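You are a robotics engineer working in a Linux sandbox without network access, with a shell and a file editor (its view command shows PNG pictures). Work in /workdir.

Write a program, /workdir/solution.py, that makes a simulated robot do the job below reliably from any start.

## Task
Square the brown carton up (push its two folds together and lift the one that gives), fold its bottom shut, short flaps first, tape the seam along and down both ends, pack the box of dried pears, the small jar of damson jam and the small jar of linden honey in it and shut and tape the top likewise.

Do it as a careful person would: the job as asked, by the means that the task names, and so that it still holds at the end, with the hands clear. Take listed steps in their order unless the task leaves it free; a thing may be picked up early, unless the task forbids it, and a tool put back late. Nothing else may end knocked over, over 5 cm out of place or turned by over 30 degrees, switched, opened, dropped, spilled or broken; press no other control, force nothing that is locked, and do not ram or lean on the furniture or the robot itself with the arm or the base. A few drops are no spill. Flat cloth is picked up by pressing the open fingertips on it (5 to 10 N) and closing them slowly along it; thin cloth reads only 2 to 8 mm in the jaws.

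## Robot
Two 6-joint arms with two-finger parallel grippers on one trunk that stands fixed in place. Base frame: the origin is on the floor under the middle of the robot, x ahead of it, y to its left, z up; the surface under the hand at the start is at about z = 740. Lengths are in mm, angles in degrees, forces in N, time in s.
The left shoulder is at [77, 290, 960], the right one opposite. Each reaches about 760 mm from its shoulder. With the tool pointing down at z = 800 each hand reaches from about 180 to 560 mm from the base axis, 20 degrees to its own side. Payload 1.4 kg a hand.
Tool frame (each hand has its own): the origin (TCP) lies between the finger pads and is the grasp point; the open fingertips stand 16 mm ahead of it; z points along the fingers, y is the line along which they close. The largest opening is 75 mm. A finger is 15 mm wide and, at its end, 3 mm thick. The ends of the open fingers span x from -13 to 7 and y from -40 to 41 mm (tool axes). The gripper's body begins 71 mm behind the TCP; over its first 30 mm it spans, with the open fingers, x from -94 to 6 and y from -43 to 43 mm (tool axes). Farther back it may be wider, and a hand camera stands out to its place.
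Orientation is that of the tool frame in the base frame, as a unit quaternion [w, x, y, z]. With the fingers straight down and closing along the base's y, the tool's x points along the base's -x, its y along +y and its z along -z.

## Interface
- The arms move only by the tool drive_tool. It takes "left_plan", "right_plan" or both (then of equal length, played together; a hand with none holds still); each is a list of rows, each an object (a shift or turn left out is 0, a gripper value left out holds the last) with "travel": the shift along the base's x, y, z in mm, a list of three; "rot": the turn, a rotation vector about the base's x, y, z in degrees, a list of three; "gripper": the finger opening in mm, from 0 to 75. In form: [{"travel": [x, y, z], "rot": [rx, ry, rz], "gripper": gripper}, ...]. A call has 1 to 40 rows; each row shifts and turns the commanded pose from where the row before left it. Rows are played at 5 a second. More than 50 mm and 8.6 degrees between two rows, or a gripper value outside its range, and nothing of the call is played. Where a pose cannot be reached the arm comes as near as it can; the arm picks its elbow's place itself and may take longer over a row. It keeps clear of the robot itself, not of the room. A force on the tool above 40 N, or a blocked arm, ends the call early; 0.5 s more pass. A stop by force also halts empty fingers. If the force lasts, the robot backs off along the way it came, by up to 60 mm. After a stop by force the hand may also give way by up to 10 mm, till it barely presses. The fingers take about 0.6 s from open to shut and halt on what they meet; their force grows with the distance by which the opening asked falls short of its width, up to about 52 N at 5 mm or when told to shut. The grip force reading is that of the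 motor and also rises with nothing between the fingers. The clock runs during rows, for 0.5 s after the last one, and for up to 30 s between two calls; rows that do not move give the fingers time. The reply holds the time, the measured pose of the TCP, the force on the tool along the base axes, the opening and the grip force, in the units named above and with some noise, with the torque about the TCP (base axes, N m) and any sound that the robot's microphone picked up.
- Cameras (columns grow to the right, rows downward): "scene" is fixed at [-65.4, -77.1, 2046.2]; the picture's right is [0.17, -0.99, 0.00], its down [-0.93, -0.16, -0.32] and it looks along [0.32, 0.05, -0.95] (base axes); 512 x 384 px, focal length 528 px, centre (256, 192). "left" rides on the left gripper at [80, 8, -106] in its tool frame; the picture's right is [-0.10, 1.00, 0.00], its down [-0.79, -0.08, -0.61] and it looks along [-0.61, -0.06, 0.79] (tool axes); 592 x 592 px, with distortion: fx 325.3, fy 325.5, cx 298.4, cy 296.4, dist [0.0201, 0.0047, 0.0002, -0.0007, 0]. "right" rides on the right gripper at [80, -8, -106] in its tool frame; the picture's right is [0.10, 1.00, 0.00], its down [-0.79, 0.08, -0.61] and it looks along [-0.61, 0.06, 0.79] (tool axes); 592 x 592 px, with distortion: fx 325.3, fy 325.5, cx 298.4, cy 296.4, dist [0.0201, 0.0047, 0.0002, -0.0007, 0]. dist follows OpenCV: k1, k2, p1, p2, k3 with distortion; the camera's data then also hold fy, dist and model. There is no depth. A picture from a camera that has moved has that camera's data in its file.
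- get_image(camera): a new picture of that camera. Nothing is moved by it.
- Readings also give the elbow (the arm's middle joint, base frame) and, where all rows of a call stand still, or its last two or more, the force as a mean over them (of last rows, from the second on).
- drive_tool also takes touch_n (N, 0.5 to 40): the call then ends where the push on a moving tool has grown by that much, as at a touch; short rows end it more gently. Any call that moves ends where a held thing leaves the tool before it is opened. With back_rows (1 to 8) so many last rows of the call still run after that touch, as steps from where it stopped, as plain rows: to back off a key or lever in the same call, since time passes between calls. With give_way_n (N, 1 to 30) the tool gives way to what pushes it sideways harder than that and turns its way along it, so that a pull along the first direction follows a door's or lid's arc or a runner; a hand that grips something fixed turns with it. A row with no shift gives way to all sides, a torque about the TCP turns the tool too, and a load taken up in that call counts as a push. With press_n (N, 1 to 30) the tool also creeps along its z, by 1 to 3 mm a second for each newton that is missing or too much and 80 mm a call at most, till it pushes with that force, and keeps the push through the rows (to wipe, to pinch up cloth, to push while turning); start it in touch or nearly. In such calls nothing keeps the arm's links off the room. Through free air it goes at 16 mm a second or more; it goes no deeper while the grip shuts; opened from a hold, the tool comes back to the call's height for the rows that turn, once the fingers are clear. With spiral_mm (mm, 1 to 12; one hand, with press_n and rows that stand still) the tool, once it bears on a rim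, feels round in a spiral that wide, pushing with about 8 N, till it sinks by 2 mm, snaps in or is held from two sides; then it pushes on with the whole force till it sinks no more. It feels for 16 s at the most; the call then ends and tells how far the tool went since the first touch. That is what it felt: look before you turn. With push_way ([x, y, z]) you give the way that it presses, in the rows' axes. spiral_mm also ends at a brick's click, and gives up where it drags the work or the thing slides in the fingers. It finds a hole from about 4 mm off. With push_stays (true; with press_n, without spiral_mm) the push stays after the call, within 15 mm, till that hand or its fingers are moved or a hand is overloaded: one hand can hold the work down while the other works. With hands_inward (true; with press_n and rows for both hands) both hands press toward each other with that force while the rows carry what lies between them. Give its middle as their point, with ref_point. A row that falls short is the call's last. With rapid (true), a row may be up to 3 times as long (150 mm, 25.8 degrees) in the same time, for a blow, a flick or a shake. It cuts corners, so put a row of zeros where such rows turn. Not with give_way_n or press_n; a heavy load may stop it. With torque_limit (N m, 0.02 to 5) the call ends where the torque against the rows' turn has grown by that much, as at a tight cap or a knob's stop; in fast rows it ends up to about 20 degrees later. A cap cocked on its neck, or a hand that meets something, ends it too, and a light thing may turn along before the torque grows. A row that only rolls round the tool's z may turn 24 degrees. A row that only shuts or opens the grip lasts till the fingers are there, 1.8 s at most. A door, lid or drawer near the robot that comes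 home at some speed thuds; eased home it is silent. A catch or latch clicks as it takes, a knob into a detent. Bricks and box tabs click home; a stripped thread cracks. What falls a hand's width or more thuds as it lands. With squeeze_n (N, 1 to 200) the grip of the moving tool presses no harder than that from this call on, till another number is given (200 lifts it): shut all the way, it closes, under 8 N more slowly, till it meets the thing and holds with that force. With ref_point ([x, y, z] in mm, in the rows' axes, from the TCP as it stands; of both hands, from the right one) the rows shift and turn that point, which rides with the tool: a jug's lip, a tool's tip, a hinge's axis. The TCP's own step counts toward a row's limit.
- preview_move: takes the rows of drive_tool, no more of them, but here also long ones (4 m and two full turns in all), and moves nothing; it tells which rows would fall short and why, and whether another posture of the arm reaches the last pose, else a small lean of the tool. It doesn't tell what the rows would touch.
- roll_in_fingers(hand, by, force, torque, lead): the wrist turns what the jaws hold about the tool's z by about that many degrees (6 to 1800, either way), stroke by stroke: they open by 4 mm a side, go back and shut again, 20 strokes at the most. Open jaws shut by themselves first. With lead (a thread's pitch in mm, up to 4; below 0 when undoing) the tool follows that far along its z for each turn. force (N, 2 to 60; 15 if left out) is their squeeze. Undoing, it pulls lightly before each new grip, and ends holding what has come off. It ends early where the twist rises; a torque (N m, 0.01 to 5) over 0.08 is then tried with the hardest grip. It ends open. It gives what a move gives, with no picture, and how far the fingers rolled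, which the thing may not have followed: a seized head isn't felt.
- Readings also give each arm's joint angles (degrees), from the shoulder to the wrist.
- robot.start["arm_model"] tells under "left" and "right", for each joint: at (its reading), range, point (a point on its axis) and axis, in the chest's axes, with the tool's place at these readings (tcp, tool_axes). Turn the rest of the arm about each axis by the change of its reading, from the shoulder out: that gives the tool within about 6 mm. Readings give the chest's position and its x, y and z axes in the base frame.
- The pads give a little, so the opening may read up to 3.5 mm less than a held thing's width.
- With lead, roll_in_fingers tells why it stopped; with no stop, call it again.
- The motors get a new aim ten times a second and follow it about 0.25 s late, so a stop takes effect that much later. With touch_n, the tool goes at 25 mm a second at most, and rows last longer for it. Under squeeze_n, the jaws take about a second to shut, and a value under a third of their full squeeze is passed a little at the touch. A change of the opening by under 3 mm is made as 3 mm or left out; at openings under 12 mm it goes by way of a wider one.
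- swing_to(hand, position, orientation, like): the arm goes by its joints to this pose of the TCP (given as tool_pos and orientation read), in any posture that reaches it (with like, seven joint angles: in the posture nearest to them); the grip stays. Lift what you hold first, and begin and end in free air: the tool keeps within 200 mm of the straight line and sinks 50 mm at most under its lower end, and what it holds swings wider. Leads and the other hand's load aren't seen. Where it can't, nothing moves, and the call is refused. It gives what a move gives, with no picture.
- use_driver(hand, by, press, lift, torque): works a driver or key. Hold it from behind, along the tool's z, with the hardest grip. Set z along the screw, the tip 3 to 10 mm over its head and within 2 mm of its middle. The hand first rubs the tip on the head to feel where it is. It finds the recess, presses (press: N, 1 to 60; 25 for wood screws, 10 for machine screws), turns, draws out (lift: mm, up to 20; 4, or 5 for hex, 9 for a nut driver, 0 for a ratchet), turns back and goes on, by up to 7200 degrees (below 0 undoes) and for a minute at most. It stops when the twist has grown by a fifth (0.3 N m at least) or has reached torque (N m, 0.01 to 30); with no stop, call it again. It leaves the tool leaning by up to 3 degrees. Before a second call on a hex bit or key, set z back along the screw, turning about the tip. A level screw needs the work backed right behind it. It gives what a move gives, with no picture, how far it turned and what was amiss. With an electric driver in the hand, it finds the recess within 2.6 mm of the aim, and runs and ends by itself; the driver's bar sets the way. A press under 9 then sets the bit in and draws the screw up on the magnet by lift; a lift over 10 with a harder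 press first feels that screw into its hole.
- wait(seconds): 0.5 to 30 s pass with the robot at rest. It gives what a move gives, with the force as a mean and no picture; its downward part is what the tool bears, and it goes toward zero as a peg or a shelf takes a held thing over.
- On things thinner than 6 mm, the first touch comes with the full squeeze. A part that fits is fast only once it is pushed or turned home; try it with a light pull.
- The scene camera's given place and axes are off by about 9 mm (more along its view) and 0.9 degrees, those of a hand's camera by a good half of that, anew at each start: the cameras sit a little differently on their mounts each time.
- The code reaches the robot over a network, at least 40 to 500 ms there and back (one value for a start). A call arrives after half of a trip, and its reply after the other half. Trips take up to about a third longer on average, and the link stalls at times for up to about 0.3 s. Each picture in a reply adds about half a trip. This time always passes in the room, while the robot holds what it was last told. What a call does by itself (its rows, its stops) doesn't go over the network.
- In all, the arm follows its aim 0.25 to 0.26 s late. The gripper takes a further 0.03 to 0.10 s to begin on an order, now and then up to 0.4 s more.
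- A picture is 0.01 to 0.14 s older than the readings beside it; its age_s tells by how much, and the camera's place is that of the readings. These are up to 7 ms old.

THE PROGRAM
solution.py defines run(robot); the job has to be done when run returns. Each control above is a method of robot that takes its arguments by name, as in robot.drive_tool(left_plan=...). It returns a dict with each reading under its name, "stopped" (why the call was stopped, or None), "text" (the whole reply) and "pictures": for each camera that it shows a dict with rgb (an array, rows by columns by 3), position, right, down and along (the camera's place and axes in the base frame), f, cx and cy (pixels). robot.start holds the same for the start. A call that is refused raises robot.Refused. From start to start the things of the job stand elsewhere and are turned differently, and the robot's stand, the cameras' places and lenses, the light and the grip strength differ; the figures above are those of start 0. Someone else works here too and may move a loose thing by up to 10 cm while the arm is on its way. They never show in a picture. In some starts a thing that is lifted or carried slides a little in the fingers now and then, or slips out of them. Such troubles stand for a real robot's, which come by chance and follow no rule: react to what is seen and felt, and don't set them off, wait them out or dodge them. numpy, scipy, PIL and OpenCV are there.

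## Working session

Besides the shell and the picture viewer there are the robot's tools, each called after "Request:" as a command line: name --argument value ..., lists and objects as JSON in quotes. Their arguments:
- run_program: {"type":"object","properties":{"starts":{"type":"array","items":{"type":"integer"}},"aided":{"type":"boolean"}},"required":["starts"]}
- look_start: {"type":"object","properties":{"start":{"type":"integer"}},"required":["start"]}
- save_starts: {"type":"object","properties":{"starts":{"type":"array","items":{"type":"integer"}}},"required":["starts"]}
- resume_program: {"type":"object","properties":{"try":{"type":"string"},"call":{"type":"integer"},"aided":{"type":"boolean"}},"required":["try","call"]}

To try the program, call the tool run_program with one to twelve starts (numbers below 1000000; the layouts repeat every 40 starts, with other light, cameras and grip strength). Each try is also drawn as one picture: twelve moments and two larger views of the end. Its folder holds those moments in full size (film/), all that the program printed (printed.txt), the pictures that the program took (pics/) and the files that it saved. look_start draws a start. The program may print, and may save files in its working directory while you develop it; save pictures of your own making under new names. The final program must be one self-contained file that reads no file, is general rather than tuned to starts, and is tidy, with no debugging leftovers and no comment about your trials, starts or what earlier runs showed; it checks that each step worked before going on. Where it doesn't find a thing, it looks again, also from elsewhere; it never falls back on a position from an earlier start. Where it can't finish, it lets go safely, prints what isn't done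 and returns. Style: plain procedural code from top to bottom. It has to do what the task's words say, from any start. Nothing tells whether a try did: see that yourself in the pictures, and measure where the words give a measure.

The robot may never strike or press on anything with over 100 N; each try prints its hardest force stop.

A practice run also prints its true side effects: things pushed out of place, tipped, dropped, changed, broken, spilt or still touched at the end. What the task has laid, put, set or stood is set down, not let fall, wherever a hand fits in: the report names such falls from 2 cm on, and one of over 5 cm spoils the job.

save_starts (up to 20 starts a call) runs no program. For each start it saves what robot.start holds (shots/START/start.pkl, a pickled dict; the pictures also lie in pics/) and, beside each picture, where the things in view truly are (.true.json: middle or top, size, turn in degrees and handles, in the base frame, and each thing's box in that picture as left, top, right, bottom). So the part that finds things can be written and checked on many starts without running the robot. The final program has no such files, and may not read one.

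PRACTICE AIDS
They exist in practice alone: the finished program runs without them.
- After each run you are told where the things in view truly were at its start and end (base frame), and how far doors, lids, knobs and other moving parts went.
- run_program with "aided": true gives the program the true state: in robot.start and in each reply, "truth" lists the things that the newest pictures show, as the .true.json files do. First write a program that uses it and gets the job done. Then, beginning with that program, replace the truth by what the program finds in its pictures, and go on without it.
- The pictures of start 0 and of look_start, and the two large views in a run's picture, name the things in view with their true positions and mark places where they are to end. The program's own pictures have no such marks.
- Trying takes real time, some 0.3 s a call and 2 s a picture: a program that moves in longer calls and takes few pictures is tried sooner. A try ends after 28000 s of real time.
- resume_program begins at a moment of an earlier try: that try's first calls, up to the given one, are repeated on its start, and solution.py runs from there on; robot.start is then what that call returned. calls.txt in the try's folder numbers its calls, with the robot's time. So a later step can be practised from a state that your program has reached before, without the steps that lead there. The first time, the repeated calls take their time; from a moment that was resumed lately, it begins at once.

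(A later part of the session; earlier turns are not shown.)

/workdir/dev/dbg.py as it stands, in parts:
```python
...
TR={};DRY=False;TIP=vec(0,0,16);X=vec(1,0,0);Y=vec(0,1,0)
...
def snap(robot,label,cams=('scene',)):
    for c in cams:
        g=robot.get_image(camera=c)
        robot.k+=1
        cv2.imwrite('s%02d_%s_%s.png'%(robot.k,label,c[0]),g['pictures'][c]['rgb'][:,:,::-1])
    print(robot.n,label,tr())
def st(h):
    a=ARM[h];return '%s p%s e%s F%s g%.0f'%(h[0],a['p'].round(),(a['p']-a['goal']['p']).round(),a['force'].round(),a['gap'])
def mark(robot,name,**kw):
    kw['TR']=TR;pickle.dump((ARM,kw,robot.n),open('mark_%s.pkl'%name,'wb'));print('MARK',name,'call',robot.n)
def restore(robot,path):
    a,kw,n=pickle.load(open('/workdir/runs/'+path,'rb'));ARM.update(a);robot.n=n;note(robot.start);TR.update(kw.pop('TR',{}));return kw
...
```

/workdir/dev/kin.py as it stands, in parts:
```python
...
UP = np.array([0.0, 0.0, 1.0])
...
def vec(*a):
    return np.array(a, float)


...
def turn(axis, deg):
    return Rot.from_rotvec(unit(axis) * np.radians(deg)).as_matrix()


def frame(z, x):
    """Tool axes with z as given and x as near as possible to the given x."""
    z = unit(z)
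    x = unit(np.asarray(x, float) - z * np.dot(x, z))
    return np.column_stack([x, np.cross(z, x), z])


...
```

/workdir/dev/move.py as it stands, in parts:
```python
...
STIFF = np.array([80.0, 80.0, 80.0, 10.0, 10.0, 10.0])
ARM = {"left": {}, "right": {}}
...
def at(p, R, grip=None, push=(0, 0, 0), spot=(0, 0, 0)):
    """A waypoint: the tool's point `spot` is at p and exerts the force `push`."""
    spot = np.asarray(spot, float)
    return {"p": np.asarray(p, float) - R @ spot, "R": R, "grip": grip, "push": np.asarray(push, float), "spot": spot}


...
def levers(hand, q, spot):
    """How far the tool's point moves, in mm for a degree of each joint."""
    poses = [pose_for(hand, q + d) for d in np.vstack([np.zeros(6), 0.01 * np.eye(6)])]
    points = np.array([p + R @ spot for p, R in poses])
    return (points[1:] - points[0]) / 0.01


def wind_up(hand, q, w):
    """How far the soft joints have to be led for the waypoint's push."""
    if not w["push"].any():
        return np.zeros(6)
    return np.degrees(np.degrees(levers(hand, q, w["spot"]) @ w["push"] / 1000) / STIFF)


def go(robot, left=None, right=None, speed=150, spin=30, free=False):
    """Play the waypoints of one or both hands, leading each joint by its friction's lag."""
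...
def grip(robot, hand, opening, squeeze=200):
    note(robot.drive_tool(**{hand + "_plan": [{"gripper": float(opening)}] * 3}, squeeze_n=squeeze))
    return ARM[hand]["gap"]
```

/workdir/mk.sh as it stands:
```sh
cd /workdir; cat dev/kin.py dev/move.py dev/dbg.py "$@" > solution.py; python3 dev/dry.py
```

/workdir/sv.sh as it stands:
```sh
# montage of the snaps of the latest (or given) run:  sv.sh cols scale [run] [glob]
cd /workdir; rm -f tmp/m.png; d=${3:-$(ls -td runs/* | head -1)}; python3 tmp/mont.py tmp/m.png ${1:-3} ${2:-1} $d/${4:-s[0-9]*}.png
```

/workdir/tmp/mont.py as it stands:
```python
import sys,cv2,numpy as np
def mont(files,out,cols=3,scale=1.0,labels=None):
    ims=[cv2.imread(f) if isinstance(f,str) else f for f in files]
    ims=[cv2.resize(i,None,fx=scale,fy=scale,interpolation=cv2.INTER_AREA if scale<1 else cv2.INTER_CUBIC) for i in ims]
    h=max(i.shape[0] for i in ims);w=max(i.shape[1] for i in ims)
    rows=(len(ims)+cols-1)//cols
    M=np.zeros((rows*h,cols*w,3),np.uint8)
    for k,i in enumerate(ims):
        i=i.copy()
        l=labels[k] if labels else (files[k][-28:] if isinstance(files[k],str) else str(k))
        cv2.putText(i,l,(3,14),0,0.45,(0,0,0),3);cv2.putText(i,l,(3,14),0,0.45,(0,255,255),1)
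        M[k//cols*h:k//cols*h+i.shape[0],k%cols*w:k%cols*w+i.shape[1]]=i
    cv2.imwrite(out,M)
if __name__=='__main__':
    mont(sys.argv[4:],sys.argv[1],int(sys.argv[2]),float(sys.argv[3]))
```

View /workdir/start0/pics/000_scene.png

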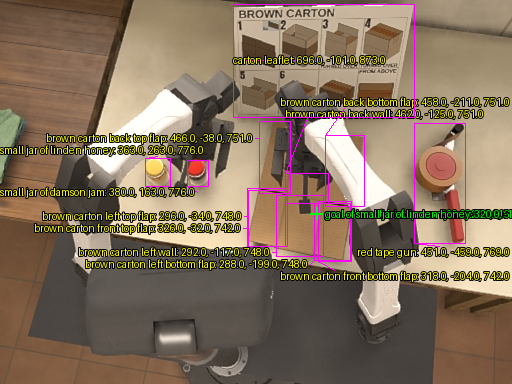

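```bash
cd /workdir && ls runs/015_start1 runs/015_start1/film && cat runs/015_start1/printed.txt && ./sv.sh 3 0.8 && cat shots/1/pics/000_scene.true.json
```

```text
runs/015_start1:
calls.txt
film
film.png
log.pkl
mark_a.pkl
mark_b.pkl
pics
printed.txt
s01_flap_r.png
s02_flap_s.png
s03_pre_r.png
s04_grip_r.png
s05_lift_r.png
s06_up_r.png
s07_up_s.png
s08_roll_s.png
s09_off_r.png
s10_off_s.png
solution.py

runs/015_start1/film:
00_131s.png
01_143s.png
02_152s.png
03_166s.png
04_176s.png
05_183s.png
06_193s.png
07_206s.png
08_214s.png
09_228s.png
10_232s.png
11_233s.png
C[410, -23, 742] y-90 t0 Kb0 fb0 lb0 rb0 Kt0 lt1 rt0 Kw92 lw88 rw88
0 r p[300. -74. 901.] e[-0.  0. -1.] F[-1.  0.  2.] g0 C[410, -23, 742] y-90 t0 Kb1 fb0 lb0 rb0 Kt0 lt1 rt0 Kw92 lw87 rw87
30 r p[304. -69. 884.] e[2. 5. 7.] F[-4. -0.  7.] g0 C[411, -23, 742] y-90 t0 Kb19 fb0 lb0 rb0 Kt0 lt1 rt0 Kw91 lw88 rw88
60 r p[320. -70. 865.] e[ 2.  4. 10.] F[-5.  0.  8.] g0 C[415, -22, 742] y-88 t0 Kb43 fb0 lb0 rb0 Kt0 lt1 rt0 Kw91 lw88 rw88
90 r p[350. -77. 858.] e[ 9. -2. 14.] F[-5. -4.  7.] g0 C[431, -13, 742] y-80 t0 Kb50 fb0 lb0 rb0 Kt0 lt1 rt0 Kw94 lw86 rw86
101 flap C[431, -13, 742] y-80 t0 Kb51 fb0 lb0 rb0 Kt0 lt1 rt0 Kw93 lw86 rw86
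60 r p[325. -73. 864.] e[7. 1. 9.] F[ 2.  2. -0.] g0 C[431, -13, 742] y-80 t0 Kb33 fb0 lb0 rb0 Kt0 lt1 rt0 Kw94 lw85 rw85
30 r p[304. -73. 878.] e[1. 2. 1.] F[ 0. -1. -3.] g0 C[431, -13, 742] y-80 t0 Kb25 fb0 lb0 rb0 Kt0 lt1 rt0 Kw94 lw85 rw85
0 r p[302. -73. 903.] e[2. 1. 1.] F[ 2. -1. -3.] g0 C[431, -13, 742] y-80 t0 Kb25 fb0 lb0 rb0 Kt0 lt1 rt0 Kw94 lw85 rw85
r p[ 482. -582.  812.] e[-3.  2. -2.] F[ 0. -0.  1.] g50
107 pre C[431, -13, 742] y-80 t0 Kb25 fb0 lb0 rb0 Kt0 ft0 lt1 rt0 Kw94 lw85 rw85
r p[ 496. -580.  763.] e[-2. -4.  1.] F[-1.  1.  1.] g50
r p[ 500. -580.  763.] e[ 1. -4.  2.] F[-2.  0.  4.] g22
110 grip C[431, -13, 742] y-80 t0 Kb25 fb0 lb0 rb0 Kt0 ft0 lt1 rt0 Kw94 lw85 rw85
r p[ 488. -577.  851.] e[-10.  -1. -32.] F[-4.  2. -5.] g22 [-0.24, 0.24, 0.02] {'name': 'red tape gun', 'centre': [537.0, -532.0, 852.0], 'size': [307.0, 125.0, 58.0], 'yaw': 27.0, 'tilt': 5, 'foot_top_z': [809.0, 895.0], 'handles': [[462.0, -591.0, 857.0]]}
112 lift C[431, -13, 742] y-80 t0 Kb25 fb0 lb0 rb0 Kt0 ft0 lt1 rt0 Kw94 lw85 rw85
MARK a call 112
r p[ 407. -297.  939.] e[ -9.  -3. -26.] F[ 3. -4. -6.] g22 [-0.05, 0.37, 0.02] {'name': 'red tape gun', 'centre': [462.0, -308.0, 898.0], 'size': [307.0, 125.0, 58.0], 'yaw': -1.0, 'tilt': 87, 'foot_top_z': [738.0, 1058.0], 'handles': [[390.0, -307.0, 960.0]]}
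115 up C[431, -13, 742] y-80 t0 Kb25 fb0 lb0 rb0 Kt0 ft0 lt1 rt0 Kw94 lw85 rw85
MARK b call 115
770 [ 538.3 -303.9  769.4] r p[ 416. -295.  935.] e[ 0. -1.  1.] F[-1. -1. -4.] g22
760 [ 541.7 -303.9  763.5] r p[ 418. -295.  928.] e[ 2. -1.  4.] F[ 0. -0. -3.] g22
750 [ 548.  -302.   763.6] r p[ 420. -295.  925.] e[ 4. -1. 11.] F[-0. -1.  0.] g22
740 [ 555.3 -300.2  763.8] r p[ 423. -295.  922.] e[ 8. -1. 18.] F[-1. -1.  1.] g22
725 [ 566.9 -298.7  763.1] r p[ 428. -296.  915.] e[12. -2. 26.] F[-0.  1.  3.] g22
520 [ 558.3 -298.9  764.3] r p[ 411. -295.  909.] e[16. -1. 19.] F[ 2. -2. -1.] g22
490 [ 531.7 -301.8  764. ] r p[ 384. -296.  907.] e[18. -2. 18.] F[ 2. -2. -0.] g22
450 [ 494.8 -309.1  763.8] r p[ 345. -298.  905.] e[19. -4. 16.] F[ 3. -2. -0.] g22
124 roll C[431, -13, 742] y-80 t0 Kb25 fb0 lb0 rb0 Kt0 ft0 lt1 rt0 Kw94 lw85 rw85
450 [ 463.9 -303.2  807.1] r p[ 331. -294.  964.] e[ 5. -0.  0.] F[ 1.  1. -6.] g22
127 off C[431, -13, 742] y-80 t0 Kb25 fb0 lb0 rb0 Kt0 lt1 rt0 Kw94 lw85 rw85
{"time_s": 0.0, "things": [{"name": "brown carton", "centre": [446.0, -31.0, 742.0], "size": [200.0, 101.0, 4.0], "yaw": -75.0, "tilt": 0, "foot_top_z": [740.0, 743.0]}, {"name": "box of dried pears", "centre": [648.0, 197.0, 770.0], "size": [100.0, 45.0, 60.0], "yaw": -98.0, "tilt": 0, "foot_top_z": [740.0, 800.0], "box": [243, 122, 272, 168]}, {"name": "brown carton inside", "top": [403.0, -43.0, 813.0], "size": [188.0, 128.0], "yaw": -75.0}, {"name": "small jar of damson jam", "centre": [620.0, 29.0, 776.0], "size": [54.0, 54.0, 72.0], "yaw": 70.0, "tilt": 0, "foot_top_z": [740.0, 812.0], "box": [261, 169, 287, 209]}, {"name": "small jar of linden honey", "centre": [533.0, 219.0, 776.0], "size": [54.0, 54.0, 72.0], "yaw": -125.0, "tilt": 0, "foot_top_z": [740.0, 812.0], "box":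 [196, 130, 220, 166]}, {"name": "brown carton front bottom flap", "centre": [363.0, -54.0, 742.0], "handles": [[328.0, -30.0, 742.0]], "moves": "turns", "axis": [-0.26, 0.97, 0.0], "pivot": [397.0, -45.0, 742.0], "now": 0.0, "shut_open": [90.0, 0.0], "box": [129, 239, 194, 306]}, {"name": "brown carton left bottom flap", "centre": [359.0, -24.0, 748.0], "handles": [[338.0, -53.0, 749.0]], "moves": "turns", "axis": [0.26, -0.96, 0.03], "pivot": [393.0, -15.0, 748.0], "now": 0.0, "shut_open": [90.0, 0.0], "box": [130, 222, 195, 280]}, {"name": "brown carton back bottom flap", "centre": [399.0, -189.0, 751.0], "handles": [[381.0, -227.0, 751.0]], "moves": "turns", "axis": [0.26, -0.97, 0.0], "pivot": [434.0, -180.0, 751.0], "now": 0.0, "shut_open": [90.0, 0.0], "box": [163, 264, 259, 362]}, {"name": "brown carton left wall", "centre": [438.0, -2.0, 748.0], "moves": "turns", "axis": [-0.97, -0.26, 0.0], "pivot": [456.0, -70.0, 749.0], "now": 2.0, "shut_open": [90.0, 0.0], "box": [161, 203, 237, 262]}, {"name": "brown carton right bottom flap", "centre": [411.0, -217.0, 744.0], "handles": [[379.0, -203.0, 743.0]], "moves": "turns", "axis": [-0.26, 0.96, -0.03], "pivot": [445.0, -208.0, 744.0], "now": -0.0, "shut_open": [90.0, 0.0], "box": [224, 339, 258, 362]}, {"name": "brown carton back wall", "centre": [482.0, -167.0, 751.0], "moves": "turns", "axis": [-0.97, -0.26, 0.0], "pivot": [508.0, -263.0, 749.0], "now": 178.0, "shut_open": [90.0, 0.0], "box": [194, 239, 306, 340]}, {"name": "brown carton right wall", "centre": [490.0, -196.0, 744.0], "moves": "turns", "axis": [-0.97, -0.26, 0.0], "pivot": [472.0, -128.0, 743.0], "now": 2.0, "shut_open": [90.0, 0.0], "box": [261, 310, 304, 340]}, {"name": "brown carton left top flap", "centre": [518.0, 19.0, 748.0], "handles": [[544.0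, 26.0, 748.0]], "moves": "turns", "axis": [-0.26, 0.96, -0.03], "pivot": [483.0, 10.0, 748.0], "now": 0.0, "shut_open": [90.0, 0.0], "box": [200, 190, 264, 239]}, {"name": "brown carton front top flap", "centre": [529.0, -9.0, 742.0], "handles": [[556.0, -2.0, 742.0]], "moves": "turns", "axis": [0.26, -0.97, 0.0], "pivot": [495.0, -18.0, 742.0], "now": 0.0, "shut_open": [90.0, 0.0], "box": [232, 194, 265, 239]}, {"name": "brown carton back top flap", "centre": [566.0, -144.0, 751.0], "handles": [[592.0, -137.0, 751.0]], "moves": "turns", "axis": [-0.26, 0.97, 0.0], "pivot": [531.0, -153.0, 751.0], "now": 0.0, "shut_open": [90.0, 0.0], "box": [240, 224, 334, 306]}, {"name": "brown carton right top flap", "centre": [570.0, -174.0, 744.0], "handles": [[596.0, -167.0, 744.0]], "moves": "turns", "axis": [0.26, -0.96, 0.03], "pivot": [535.0, -183.0, 744.0], "now": -0.0, "shut_open": [90.0, 0.0], "box": [305, 288, 332, 307]}]}
```

View /workdir/tmp/m.png

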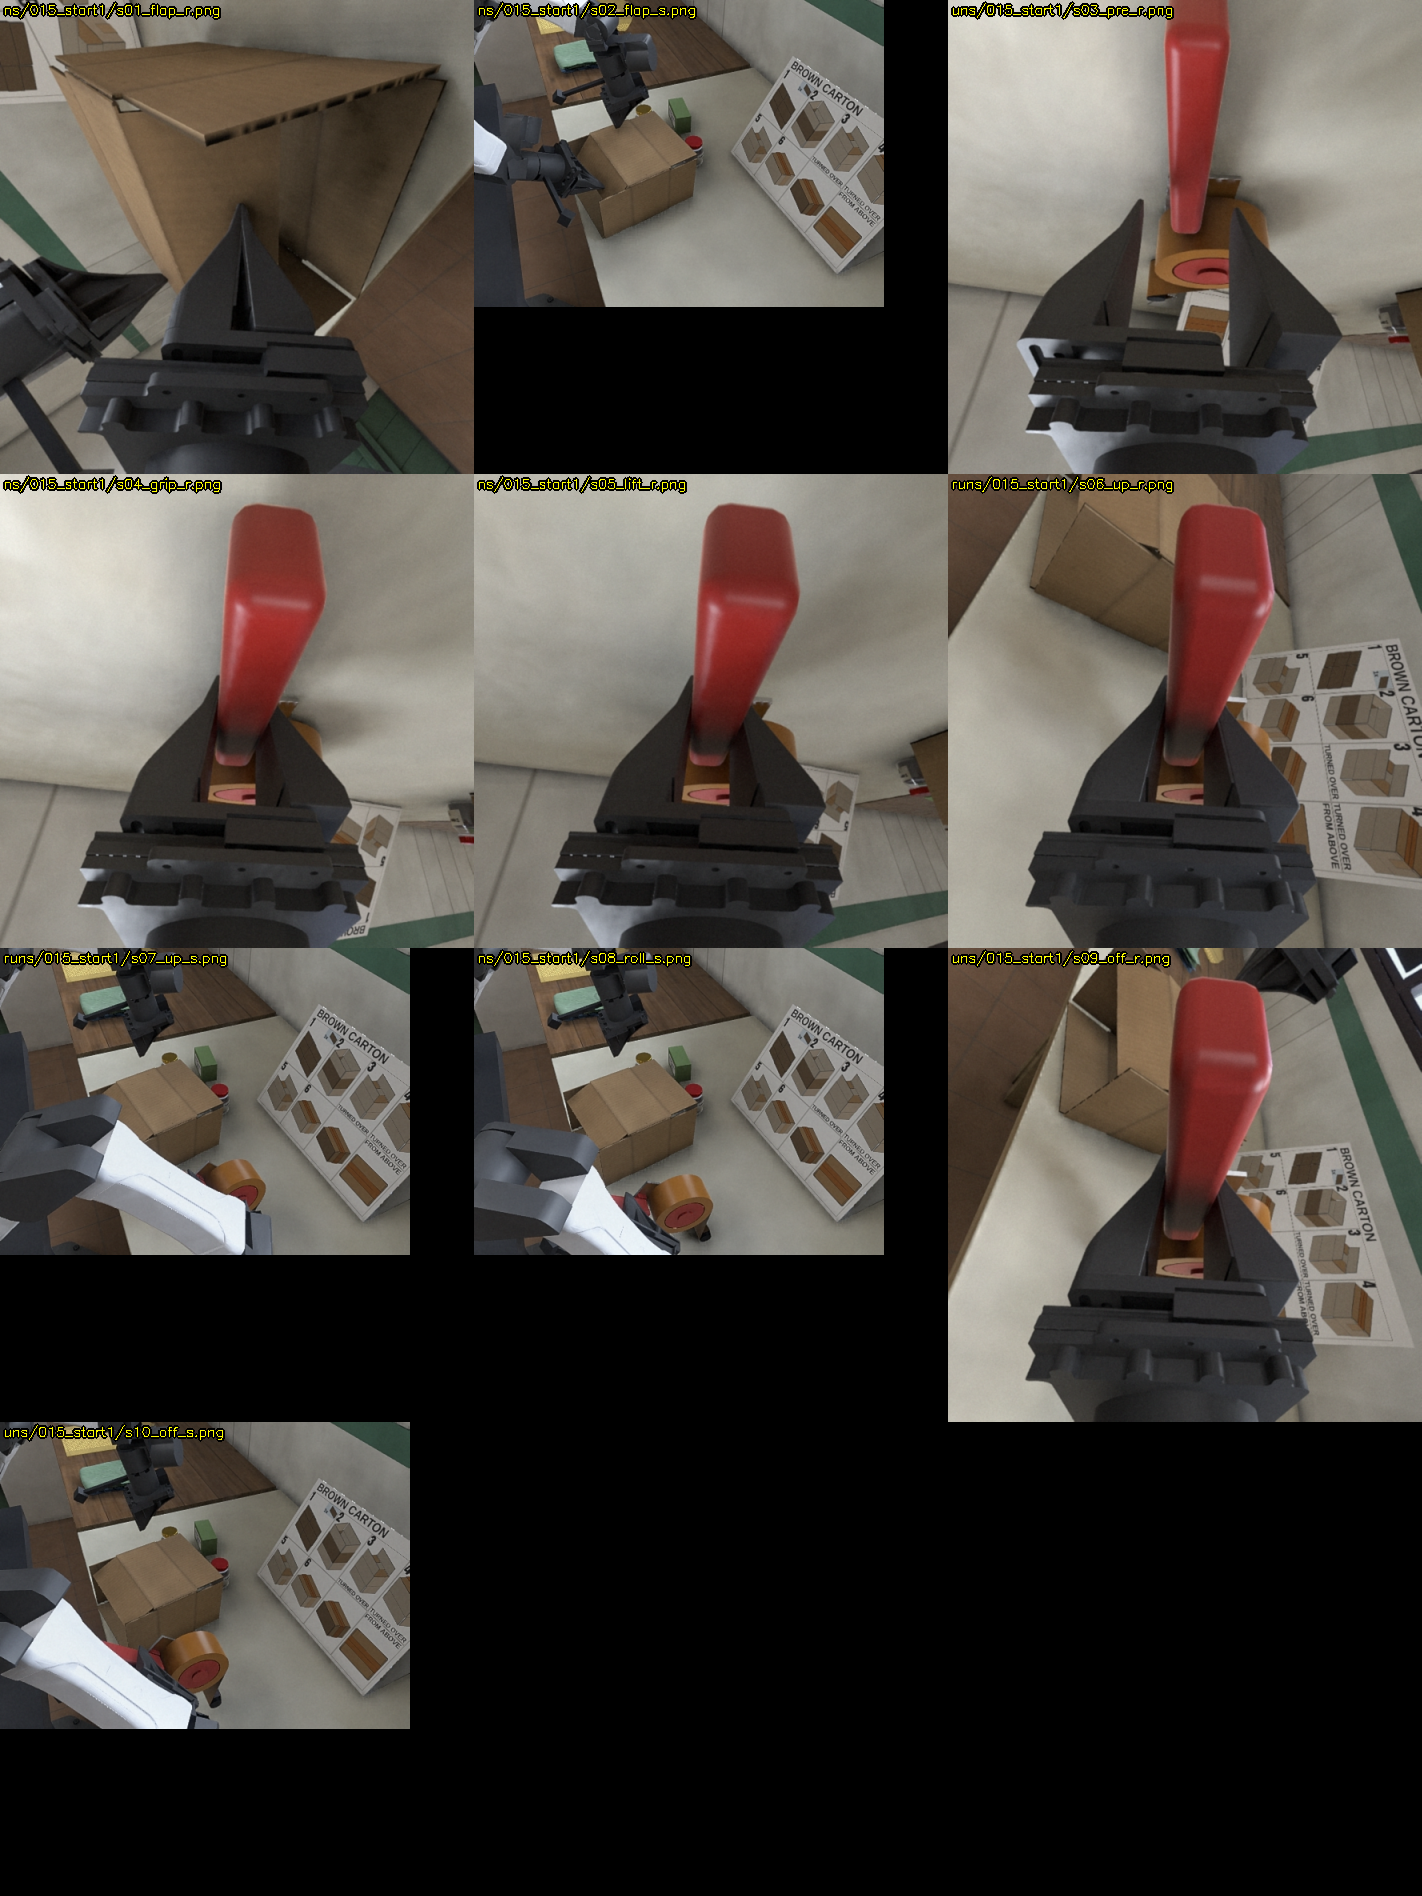

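```bash
cd /workdir && ls runs/004_start0 runs/005_start1 runs/005_start24 runs/006_start1 runs/003_start0 | head -100; cat tmp/mont.py
```

```text
runs/003_start0:
calls.txt
film
film.png
pics
printed.txt
solution.py

runs/004_start0:
calls.txt
film
film.png
pics
printed.txt
solution.py

runs/005_start1:
calls.txt
film
film.png
log.pkl
pics
printed.txt
solution.py

runs/005_start24:
calls.txt
film
film.png
log.pkl
pics
printed.txt
solution.py

runs/006_start1:
calls.txt
film
film.png
log.pkl
mark_a.pkl
pics
printed.txt
s01_press_s.png
s02_drag_s.png
s03_turn_s.png
s04_turn_r.png
s05_turn_s.png
solution.py
import sys,cv2,numpy as np
def mont(files,out,cols=3,scale=1.0,labels=None):
    ims=[cv2.imread(f) if isinstance(f,str) else f for f in files]
    ims=[cv2.resize(i,None,fx=scale,fy=scale,interpolation=cv2.INTER_AREA if scale<1 else cv2.INTER_CUBIC) for i in ims]
    h=max(i.shape[0] for i in ims);w=max(i.shape[1] for i in ims)
    rows=(len(ims)+cols-1)//cols
    M=np.zeros((rows*h,cols*w,3),np.uint8)
    for k,i in enumerate(ims):
        i=i.copy()
        l=labels[k] if labels else (files[k][-28:] if isinstance(files[k],str) else str(k))
        cv2.putText(i,l,(3,14),0,0.45,(0,0,0),3);cv2.putText(i,l,(3,14),0,0.45,(0,255,255),1)
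        M[k//cols*h:k//cols*h+i.shape[0],k%cols*w:k%cols*w+i.shape[1]]=i
    cv2.imwrite(out,M)
if __name__=='__main__':
    mont(sys.argv[4:],sys.argv[1],int(sys.argv[2]),float(sys.argv[3]))
```

```bash
cd /workdir && ls runs/00[345]*/pics/*.png | wc -l; python3 tmp/mont.py tmp/m.png 8 0.3 runs/00[345]*/pics/*[th]t.png runs/00[345]*/pics/*left.png
```

```text
25
```

View /workdir/tmp/m.png

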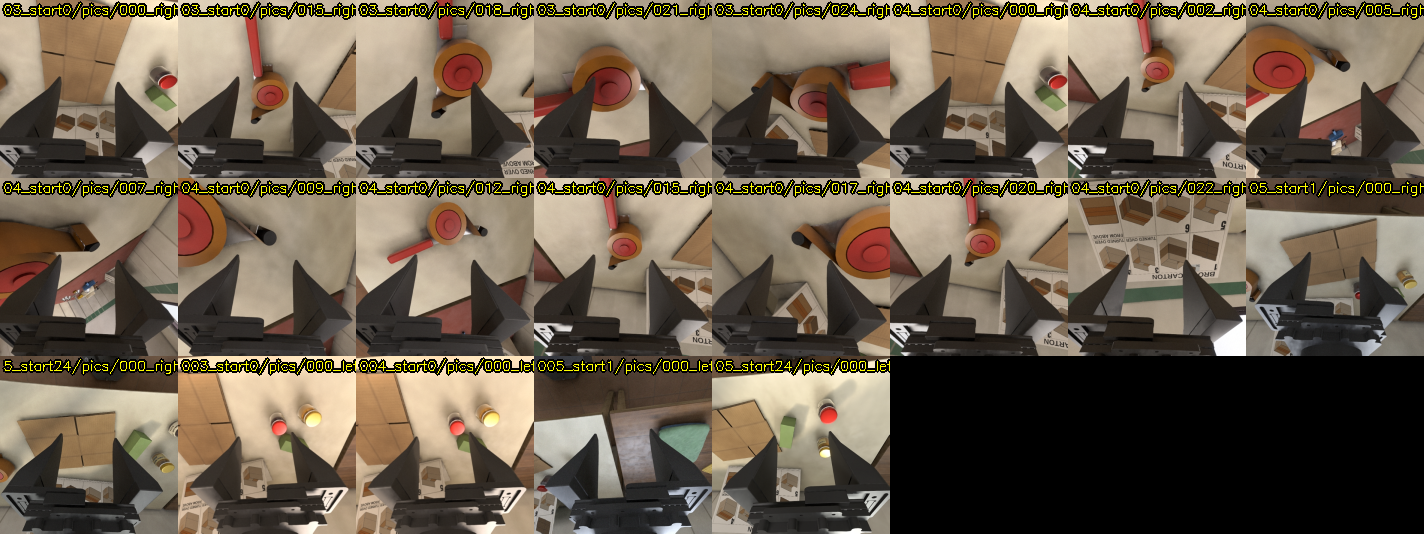

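```bash
cd /workdir && python3 - <<'E'
import sys;sys.path.insert(0,'tmp')
from util import *
d='runs/004_start0/pics/'
ims=[cv2.imread(d+'%03d_right.png'%k)[0:400] for k in (7,9,12,17)]+[cv2.imread('runs/003_start0/pics/024_right.png')[50:450]]+[cv2.imread(d+'022_right.png')[0:400][::-1,::-1].copy()]
mont(ims,'tmp/m.png',3,1)
E
```

```text
(no output)
```

View /workdir/tmp/m.png

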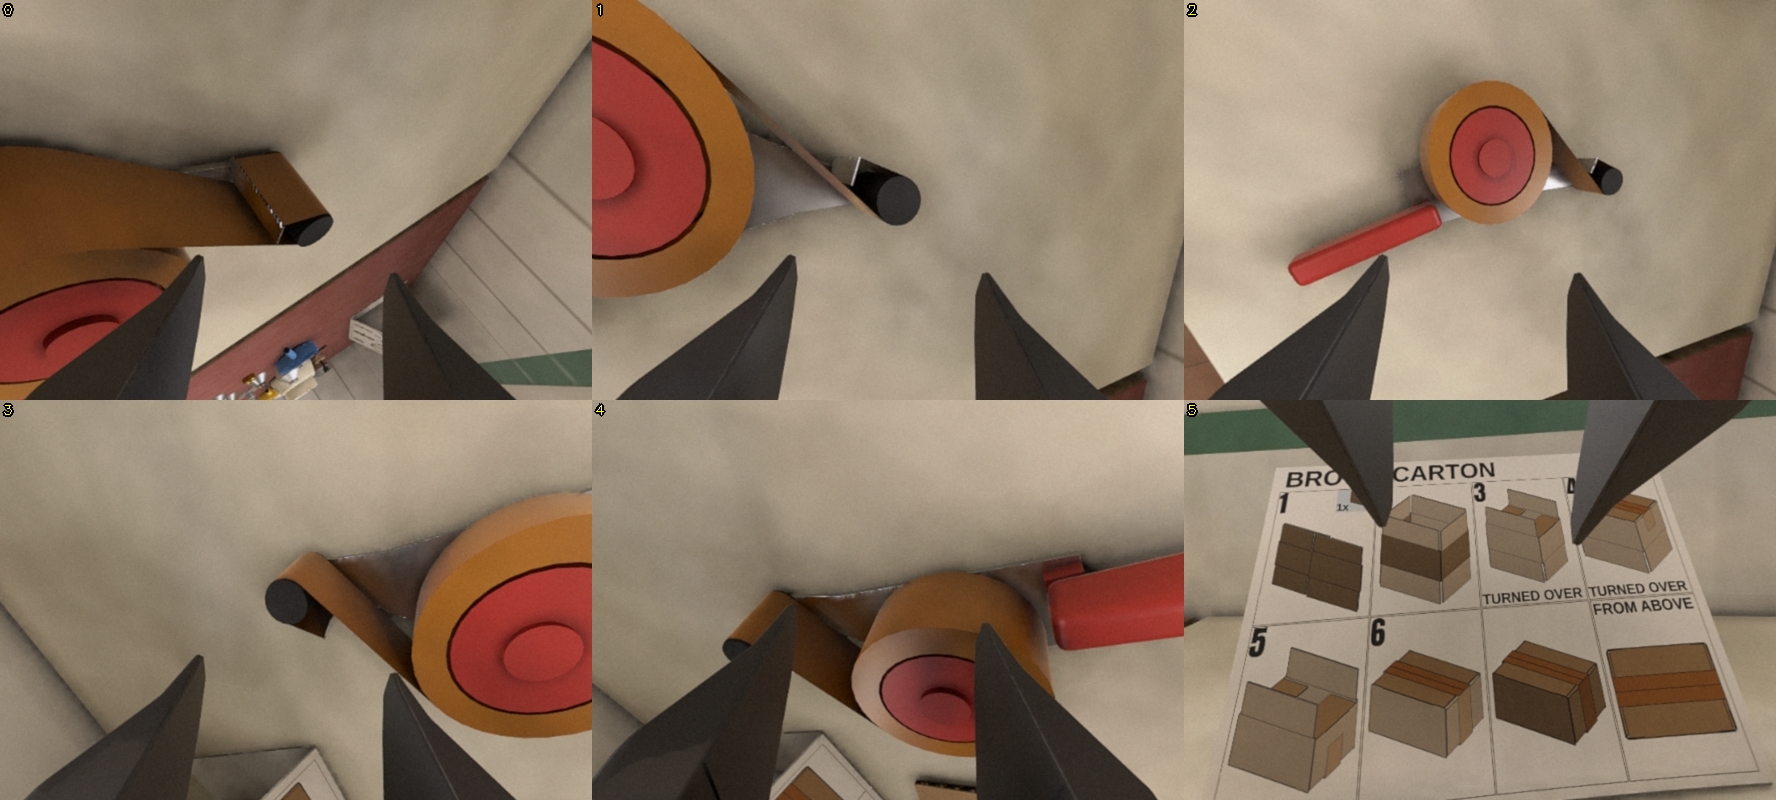

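```bash
cd /workdir && python3 - <<'E'
s=open('dev/move.py').read()
s=s.replace('''    if not w["push"].any():
        return np.zeros(6)
    return np.degrees(np.degrees(levers(hand, q, w["spot"]) @ w["push"] / 1000) / STIFF)
''','''    torque = np.zeros(6)
    if w["push"].any():
        torque += levers(hand, q, w["spot"]) @ w["push"]
    if ARM[hand].get("load"):
        weight, middle = ARM[hand]["load"]
        torque += levers(hand, q, middle) @ UP * weight
    return np.degrees(np.degrees(torque / 1000) / STIFF)
''')
open('dev/move.py','w').write(s)
E
cat > dev/x2.py <<'E'
def main(robot):
    k=restore(robot,'011_start1/mark_flat.pkl')
    D=frame((0.2,0,-1),-X);L=frame((0.25,-0.8,-0.6),UP)
    print(st('left'),st('right'))
    up=lambda h,d:at(ARM[h]['goal']['p']+d*UP,ARM[h]['goal']['R'])
    go(robot,left=[up('left',80),at((420,30,800),L,0,spot=TIP)],right=[up('right',80),at((380,-350,900),D,50)],free=True)
    g=turn(UP,32);u,v,w=g.T;c=vec(541,-528,769)
    G=frame(u*np.tan(np.radians(25))-w,-u);P=c-55*u-18*v
    go(robot,right=[at(P+100*UP,G,50,spot=TIP),at(P+30*UP-15*u,G,spot=TIP)],free=True)
    go(robot,right=at(P-22*UP,G,spot=TIP),speed=40)
    grip(robot,'right',0);print(st('right'))
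    Rg=ARM['right']['R'].T@g;roller=ARM['right']['R'].T@(c+141.5*u-50.5*v-ARM['right']['p'])
    ARM['right']['load']=(4.7,ARM['right']['R'].T@(c+10*u-ARM['right']['p']))
    go(robot,right=at(P+130*UP,G,spot=TIP),speed=60);print(st('right'),robot.last['right_wrist_torque'],TR['red tape gun'])
    U=lambda t:turn(Y,t)@turn(X,90)@Rg.T
    def rp(): return ARM['right']['p']+ARM['right']['R']@roller
    def mv(x,z,t,push=(0,0,0),**kw):
        go(robot,right=at((x,-100,z),U(t),spot=roller,push=push),speed=40,spin=20,**kw);print(x,z,t,rp().round(),ARM['right']['force'],robot.last['right_wrist_torque'],ARM['left']['force'])
    go(robot,right=at((520,-100,830),U(20),spot=roller),left=at((420,30,750),L,push=-10*UP,spot=TIP),speed=100,spin=20);print(st('right'),rp())
    mv(520,790,20,free=True)
    snap(robot,'up',('left',))
    mark(robot,'b',Rg=Rg,roller=roller)
    mv(520,765,20)
    mv(520,765,20,-6*UP)
    for x in (500,470,440,410): mv(x,765,20,-6*UP)
    snap(robot,'roll',('left','scene'))
    mark(robot,'c',Rg=Rg,roller=roller)
    mv(400,785,20)
    mv(370,790,20)
    snap(robot,'span',('left','scene'))
    for t in (35,50,65,80):
        mv(370-(t-20)/2,790,t)
        snap(robot,'t%d'%t,('left',))
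    mv(330,820,60)
    snap(robot,'end',('left','scene'))
    print([n for n in TR if 'flap' not in n and 'wall' not in n])
E
./mk.sh dev/x2.py
```

```text
line 228 line 236 line 146 Trouble('the left hand cannot reach [415.  51. 817.] (joints [ 16.  37. 127. -12.  47. 123.])')
dry left [999. 999. 999. 999. 999. 999.] [-999. -999. -999. -999. -999. -999.] t=0
dry right [999. 999. 999. 999. 999. 999.] [-999. -999. -999. -999. -999. -999.] t=0
```

```bash
cd /workdir && sed -i 's/L=frame((0.25,-0.8,-0.6),UP)/L=frame((0.1,-0.8,-0.6),-X)/' dev/x2.py && ./mk.sh dev/x2.py
```

```text
line 228 line 250 line 248 line 146 Trouble('the right hand cannot reach [342. -73. 899.] (joints [ 12.  38. 154. -91.  35. 101.])')
dry left [17. 29. 84. -4. 43. 24.] [ 26.  53. 110.  59.  92.  34.] t=19
dry right [-37.  10.  27. -84.  20. -67.] [ 22.  64. 154.  81.  93. 102.] t=19
```

```bash
cd /workdir && python3 - <<'E'
s=open('dev/x2.py').read()
s=s.replace("""    go(robot,left=[up('left',80),at((420,30,800),L,0,spot=TIP)],right=[up('right',80),at((380,-350,900),D,50)],free=True)
""","""    go(robot,left=[up('left',40),at((421,-33,790),D,0,spot=TIP)],right=[up('right',80),at((380,-350,900),D,50)],free=True)
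    go(robot,left=[at((421,-33,750),D,0,spot=TIP,push=-5*UP),at((535,-33,750),frame((0.5,-0.3,-1),-X),0,spot=TIP,push=(2,0,-5))],speed=60)
    go(robot,left=[up('left',40),at((540,30,800),L,0,spot=TIP)],free=True)
""")
s=s.replace("at((x,-100,z)","at((x+110,-100,z)").replace("at((520,-100,830)","at((630,-100,830)").replace("at((420,30,750)","at((540,30,750)")
s=s.replace(",20)",",30)").replace(",20,",",30,").replace("U(20)","U(30)").replace("(35,50,65,80)","(45,60,75,90)").replace("370-(t-20)/2","370-(t-30)/3").replace('mv(400,785,30)','mv(405,790,30)').replace("mv(370,790,30)","mv(380,800,35)").replace("/3,790","/3,800")
open('dev/x2.py','w').write(s)
E
./mk.sh dev/x2.py
```

```text
dry left [13. 32. 59. 22. 40. 25.] [42. 74. 92. 56. 98. 42.] t=50
dry right [-37.   2.  27. -67.  21. -67.] [ 22.  64. 151.  81.  93. 115.] t=50
```

Request:
resume_program --try "011_start1" --call 24 --aided true

```text
start 1: the program ran to its end; ended at 103 s after 33 calls; force stops 0; side effects: parcel left is still touched; parcel gun is still touched; picture: runs/016_start1/film.png
truly, at the start (base frame, mm): brown carton middle [446.0, -31.0, 742.0], turned -75.0 degrees; box of dried pears middle [648.0, 197.0, 770.0], turned -98.0 degrees; brown carton inside top [403.0, -43.0, 813.0], turned -75.0 degrees; small jar of damson jam middle [620.0, 29.0, 776.0], turned 70.0 degrees; small jar of linden honey middle [533.0, 219.0, 776.0], turned -125.0 degrees; brown carton front bottom flap middle [363.0, -54.0, 742.0], turned to 0.0 degrees (shut 90.0, open 0.0); brown carton left bottom flap middle [359.0, -24.0, 748.0], turned to 0.0 degrees (shut 90.0, open 0.0); brown carton back bottom flap middle [399.0, -189.0, 751.0], turned to 0.0 degrees (shut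 90.0, open 0.0); brown carton left wall middle [438.0, -2.0, 748.0], turned to 2.0 degrees (shut 90.0, open 0.0); brown carton right bottom flap middle [411.0, -217.0, 744.0], turned to -0.0 degrees (shut 90.0, open 0.0); brown carton back wall middle [482.0, -167.0, 751.0], turned to 178.0 degrees (shut 90.0, open 0.0); brown carton right wall middle [490.0, -196.0, 744.0], turned to 2.0 degrees (shut 90.0, open 0.0); brown carton left top flap middle [518.0, 19.0, 748.0], turned to 0.0 degrees (shut 90.0, open 0.0); brown carton front top flap middle [529.0, -9.0, 742.0], turned to 0.0 degrees (shut 90.0, open 0.0); brown carton back top flap middle [566.0, -144.0, 751.0], turned to 0.0 degrees (shut 90.0, open 0.0); brown carton right top flap middle [570.0, -174.0, 744.0], turned to -0.0 degrees (shut 90.0, open 0.0)
truly, at the end (base frame, mm): brown carton middle [506.0, 27.0, 742.0], turned -79.0 degrees; box of dried pears middle [648.0, 197.0, 770.0], turned -98.0 degrees; brown carton inside top [462.0, 19.0, 813.0], turned -79.0 degrees; small jar of damson jam middle [654.0, 37.0, 776.0], turned 69.0 degrees; small jar of linden honey middle [533.0, 219.0, 776.0], turned -125.0 degrees; brown carton left wall middle [500.0, 57.0, 748.0], turned to 2.0 degrees (shut 90.0, open 0.0); brown carton left top flap middle [581.0, 72.0, 748.0], turned to 0.0 degrees (shut 90.0, open 0.0); brown carton front top flap middle [590.0, 44.0, 742.0], turned to 0.0 degrees (shut 90.0, open 0.0); red tape gun middle [408.0, -103.0, 966.0], turned 3.0 degrees; brown carton left bottom flap middle [419.0, 42.0, 748.0], turned to 0.0 degrees (shut 90.0, open 0.0); brown carton front bottom flap middle [421.0, 11.0, 742.0], turned to 0.0 degrees (shut 90.0, open 0.0); brown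 carton back wall middle [532.0, -110.0, 751.0], turned to 178.0 degrees (shut 90.0, open 0.0); brown carton back top flap middle [616.0, -94.0, 750.0], turned to 0.5 degrees (shut 90.0, open 0.0); brown carton right wall middle [537.0, -140.0, 744.0], turned to 2.0 degrees (shut 90.0, open 0.0); brown carton right top flap middle [618.0, -124.0, 744.0], turned to -0.1 degrees (shut 90.0, open 0.0); brown carton back bottom flap middle [447.0, -126.0, 751.0], turned to 0.0 degrees (shut 90.0, open 0.0)
truly, parts that move: brown carton front bottom flap turns from 90 (shut) to 0 (open) degrees: 0 at the start, 0 to 0 on the way, 0 at the end; brown carton left bottom flap turns from 90 (shut) to 0 (open) degrees: 0 at the start, 0 to 0 on the way, 0 at the end; brown carton back bottom flap turns from 90 (shut) to 0 (open) degrees: 0 at the start, 0 to 0 on the way, 0 at the end; brown carton left wall turns from 90 (shut) to 0 (open) degrees: 2 at the start, 2 to 2 on the way, 2 at the end; brown carton right bottom flap turns from 90 (shut) to 0 (open) degrees: -0 at the start, -0 to -0 on the way, -0 at the end; brown carton back wall turns from 90 (shut) to 0 (open) degrees: 178 at the start, 178 to 178 on the way, 178 at the end; brown carton right wall turns from 90 (shut) to 0 (open) degrees: 2 at the start, 2 to 2 on the way, 2 at the end; brown carton left top flap turns from 90 (shut) to 0 (open) degrees: 0 at the start, 0 to 0 on the way, 0 at the end
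l p[409. 118. 809.] e[10. -2.  2.] F[-1.  0. -1.] g0 r p[ 401. -161.  807.] e[13. -1.  0.] F[ 0. -0. -1.] g0
r p[ 499. -580.  766.] e[ 1. -4.  4.] F[-0. -0.  2.] g22
r p[ 503. -580.  925.] e[ 5. -4. 11.] F[-4.  4. -6.] g22 [-0.25, 0.25, 0.01] {'name': 'red tape gun', 'centre': [550.0, -536.0, 928.0], 'size': [307.0, 125.0, 58.0], 'yaw': 27.0, 'tilt': 1, 'foot_top_z': [896.0, 960.0], 'handles': [[475.0, -595.0, 927.0]]}
r p[463. -98. 962.] e[-4. -1.  5.] F[-1. -2. -2.] g22 [629.9 -97.9 839.9]
520 790 30 [631. -98. 801.] [ 0.8 -0.2 -1.7] [0.03, 0.43, 0.05] [-4.9  4.  12.5]
34 up C[505, 28, 742] y-79 t0 Kb0 fb0 lb0 rb0 Kt0 ft0 lt0 rt0 Kw178 lw2 rw2
MARK b call 34
520 765 30 [633. -98. 776.] [-1.3 -0.2 -1.8] [-0.03, 0.36, 0.02] [-4.8  2.9 12.1]
520 765 30 [632. -98. 772.] [-1.9 -1.3  4.7] [-0.11, -0.62, 0.0] [-5.2  3.1 12.9]
500 765 30 [ 617. -103.  772.] [3.4 0.2 0.3] [-0.04, -0.64, 0.05] [-5.1  3.1 13.5]
470 765 30 [ 587. -104.  773.] [ 2.6 -1.   0.4] [-0.02, -0.67, 0.11] [-5.8  2.8 12.4]
440 765 30 [ 556. -105.  772.] [ 2.2 -0.5 -0.1] [-0.06, -0.68, 0.05] [-5.5  4.  12.3]
410 765 30 [ 526. -103.  772.] [ 1.8 -1.1 -1.2] [-0.1, -0.68, 0.05] [-4.9  3.1 12. ]
42 roll C[505, 28, 742] y-79 t0 Kb0 fb0 lb0 rb0 Kt0 ft0 lt0 Kw178 lw2 rw2
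MARK c call 42
405 790 30 [ 519. -103.  792.] [ 1.1 -0.2 -5.9] [-0.03, 0.33, 0.0] [-4.4  3.2 13.6]
380 800 35 [ 498. -103.  808.] [ 2.  -0.3 -7.2] [0.05, 0.22, 0.02] [-5.   2.7 12.6]
46 span C[505, 28, 742] y-79 t0 Kb0 fb0 lb0 Kt0 ft0 lt0 rt0 Kw178 lw2 rw2
365.0 800 45 [ 485. -102.  807.] [-0.5  1.5 -6.5] [-0.09, 0.21, -0.05] [-4.   1.5 12.6]
48 t45 C[505, 28, 742] y-79 t0 Kb0 fb0 lb0 Kt0 ft0 lt0 rt0 Kw178 lw2 rw2
360.0 800 60 [ 478. -100.  802.] [-3.6  1.2 -3.2] [-0.11, 0.18, -0.04] [-4.   3.7 12.9]
50 t60 C[505, 28, 742] y-79 t0 Kb0 fb0 lb0 Kt0 ft0 lt0 rt0 Kw178 lw2 rw2
355.0 800 75 [ 470. -102.  799.] [-4.6  0.5 -4. ] [-0.05, 0.17, -0.05] [-3.3  2.6 12.2]
52 t75 C[505, 28, 742] y-79 t0 Kb0 fb0 lb0 Kt0 ft0 lt0 rt0 Kw178 lw2 rw2
350.0 800 90 [ 470. -102.  798.] [-5.5  2.  -5.5] [-0.07, 0.06, -0.03] [-4.5  2.9 12.4]
54 t90 C[505, 28, 742] y-79 t0 Kb0 fb0 lb0 Kt0 ft0 lt0 rt0 Kw178 lw2 rw2
330 820 60 [440. -97. 824.] [ 3.7 -2.6 -4.7] [0.03, 0.35, 0.07] [-3.7  3.5 12.7]
57 end C[506, 27, 742] y-79 t0 Kb0 fb0 lb0 Kt0 ft0 lt0 rt0 Kw178 lw2 rw2
['brown carton', 'box of dried pears', 'inside', 'small jar of damson jam', 'red tape gun', 'folded green t-shirt', 'small jar of linden honey']
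```

```bash
cd /workdir && ./sv.sh 4 0.75; cat $(ls -td runs/* | head -1)/printed.txt | cut -c1-150
```

```text
l p[409. 118. 809.] e[10. -2.  2.] F[-1.  0. -1.] g0 r p[ 401. -161.  807.] e[13. -1.  0.] F[ 0. -0. -1.] g0
r p[ 499. -580.  766.] e[ 1. -4.  4.] F[-0. -0.  2.] g22
r p[ 503. -580.  925.] e[ 5. -4. 11.] F[-4.  4. -6.] g22 [-0.25, 0.25, 0.01] {'name': 'red tape gun', 'centre': [550.0, -536.0, 928.0], 'size': [307.0
r p[463. -98. 962.] e[-4. -1.  5.] F[-1. -2. -2.] g22 [629.9 -97.9 839.9]
520 790 30 [631. -98. 801.] [ 0.8 -0.2 -1.7] [0.03, 0.43, 0.05] [-4.9  4.  12.5]
34 up C[505, 28, 742] y-79 t0 Kb0 fb0 lb0 rb0 Kt0 ft0 lt0 rt0 Kw178 lw2 rw2
MARK b call 34
520 765 30 [633. -98. 776.] [-1.3 -0.2 -1.8] [-0.03, 0.36, 0.02] [-4.8  2.9 12.1]
520 765 30 [632. -98. 772.] [-1.9 -1.3  4.7] [-0.11, -0.62, 0.0] [-5.2  3.1 12.9]
500 765 30 [ 617. -103.  772.] [3.4 0.2 0.3] [-0.04, -0.64, 0.05] [-5.1  3.1 13.5]
470 765 30 [ 587. -104.  773.] [ 2.6 -1.   0.4] [-0.02, -0.67, 0.11] [-5.8  2.8 12.4]
440 765 30 [ 556. -105.  772.] [ 2.2 -0.5 -0.1] [-0.06, -0.68, 0.05] [-5.5  4.  12.3]
410 765 30 [ 526. -103.  772.] [ 1.8 -1.1 -1.2] [-0.1, -0.68, 0.05] [-4.9  3.1 12. ]
42 roll C[505, 28, 742] y-79 t0 Kb0 fb0 lb0 rb0 Kt0 ft0 lt0 Kw178 lw2 rw2
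MARK c call 42
405 790 30 [ 519. -103.  792.] [ 1.1 -0.2 -5.9] [-0.03, 0.33, 0.0] [-4.4  3.2 13.6]
380 800 35 [ 498. -103.  808.] [ 2.  -0.3 -7.2] [0.05, 0.22, 0.02] [-5.   2.7 12.6]
46 span C[505, 28, 742] y-79 t0 Kb0 fb0 lb0 Kt0 ft0 lt0 rt0 Kw178 lw2 rw2
365.0 800 45 [ 485. -102.  807.] [-0.5  1.5 -6.5] [-0.09, 0.21, -0.05] [-4.   1.5 12.6]
48 t45 C[505, 28, 742] y-79 t0 Kb0 fb0 lb0 Kt0 ft0 lt0 rt0 Kw178 lw2 rw2
360.0 800 60 [ 478. -100.  802.] [-3.6  1.2 -3.2] [-0.11, 0.18, -0.04] [-4.   3.7 12.9]
50 t60 C[505, 28, 742] y-79 t0 Kb0 fb0 lb0 Kt0 ft0 lt0 rt0 Kw178 lw2 rw2
355.0 800 75 [ 470. -102.  799.] [-4.6  0.5 -4. ] [-0.05, 0.17, -0.05] [-3.3  2.6 12.2]
52 t75 C[505, 28, 742] y-79 t0 Kb0 fb0 lb0 Kt0 ft0 lt0 rt0 Kw178 lw2 rw2
350.0 800 90 [ 470. -102.  798.] [-5.5  2.  -5.5] [-0.07, 0.06, -0.03] [-4.5  2.9 12.4]
54 t90 C[505, 28, 742] y-79 t0 Kb0 fb0 lb0 Kt0 ft0 lt0 rt0 Kw178 lw2 rw2
330 820 60 [440. -97. 824.] [ 3.7 -2.6 -4.7] [0.03, 0.35, 0.07] [-3.7  3.5 12.7]
57 end C[506, 27, 742] y-79 t0 Kb0 fb0 lb0 Kt0 ft0 lt0 rt0 Kw178 lw2 rw2
['brown carton', 'box of dried pears', 'inside', 'small jar of damson jam', 'red tape gun', 'folded green t-shirt', 'small jar of linden honey']
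```

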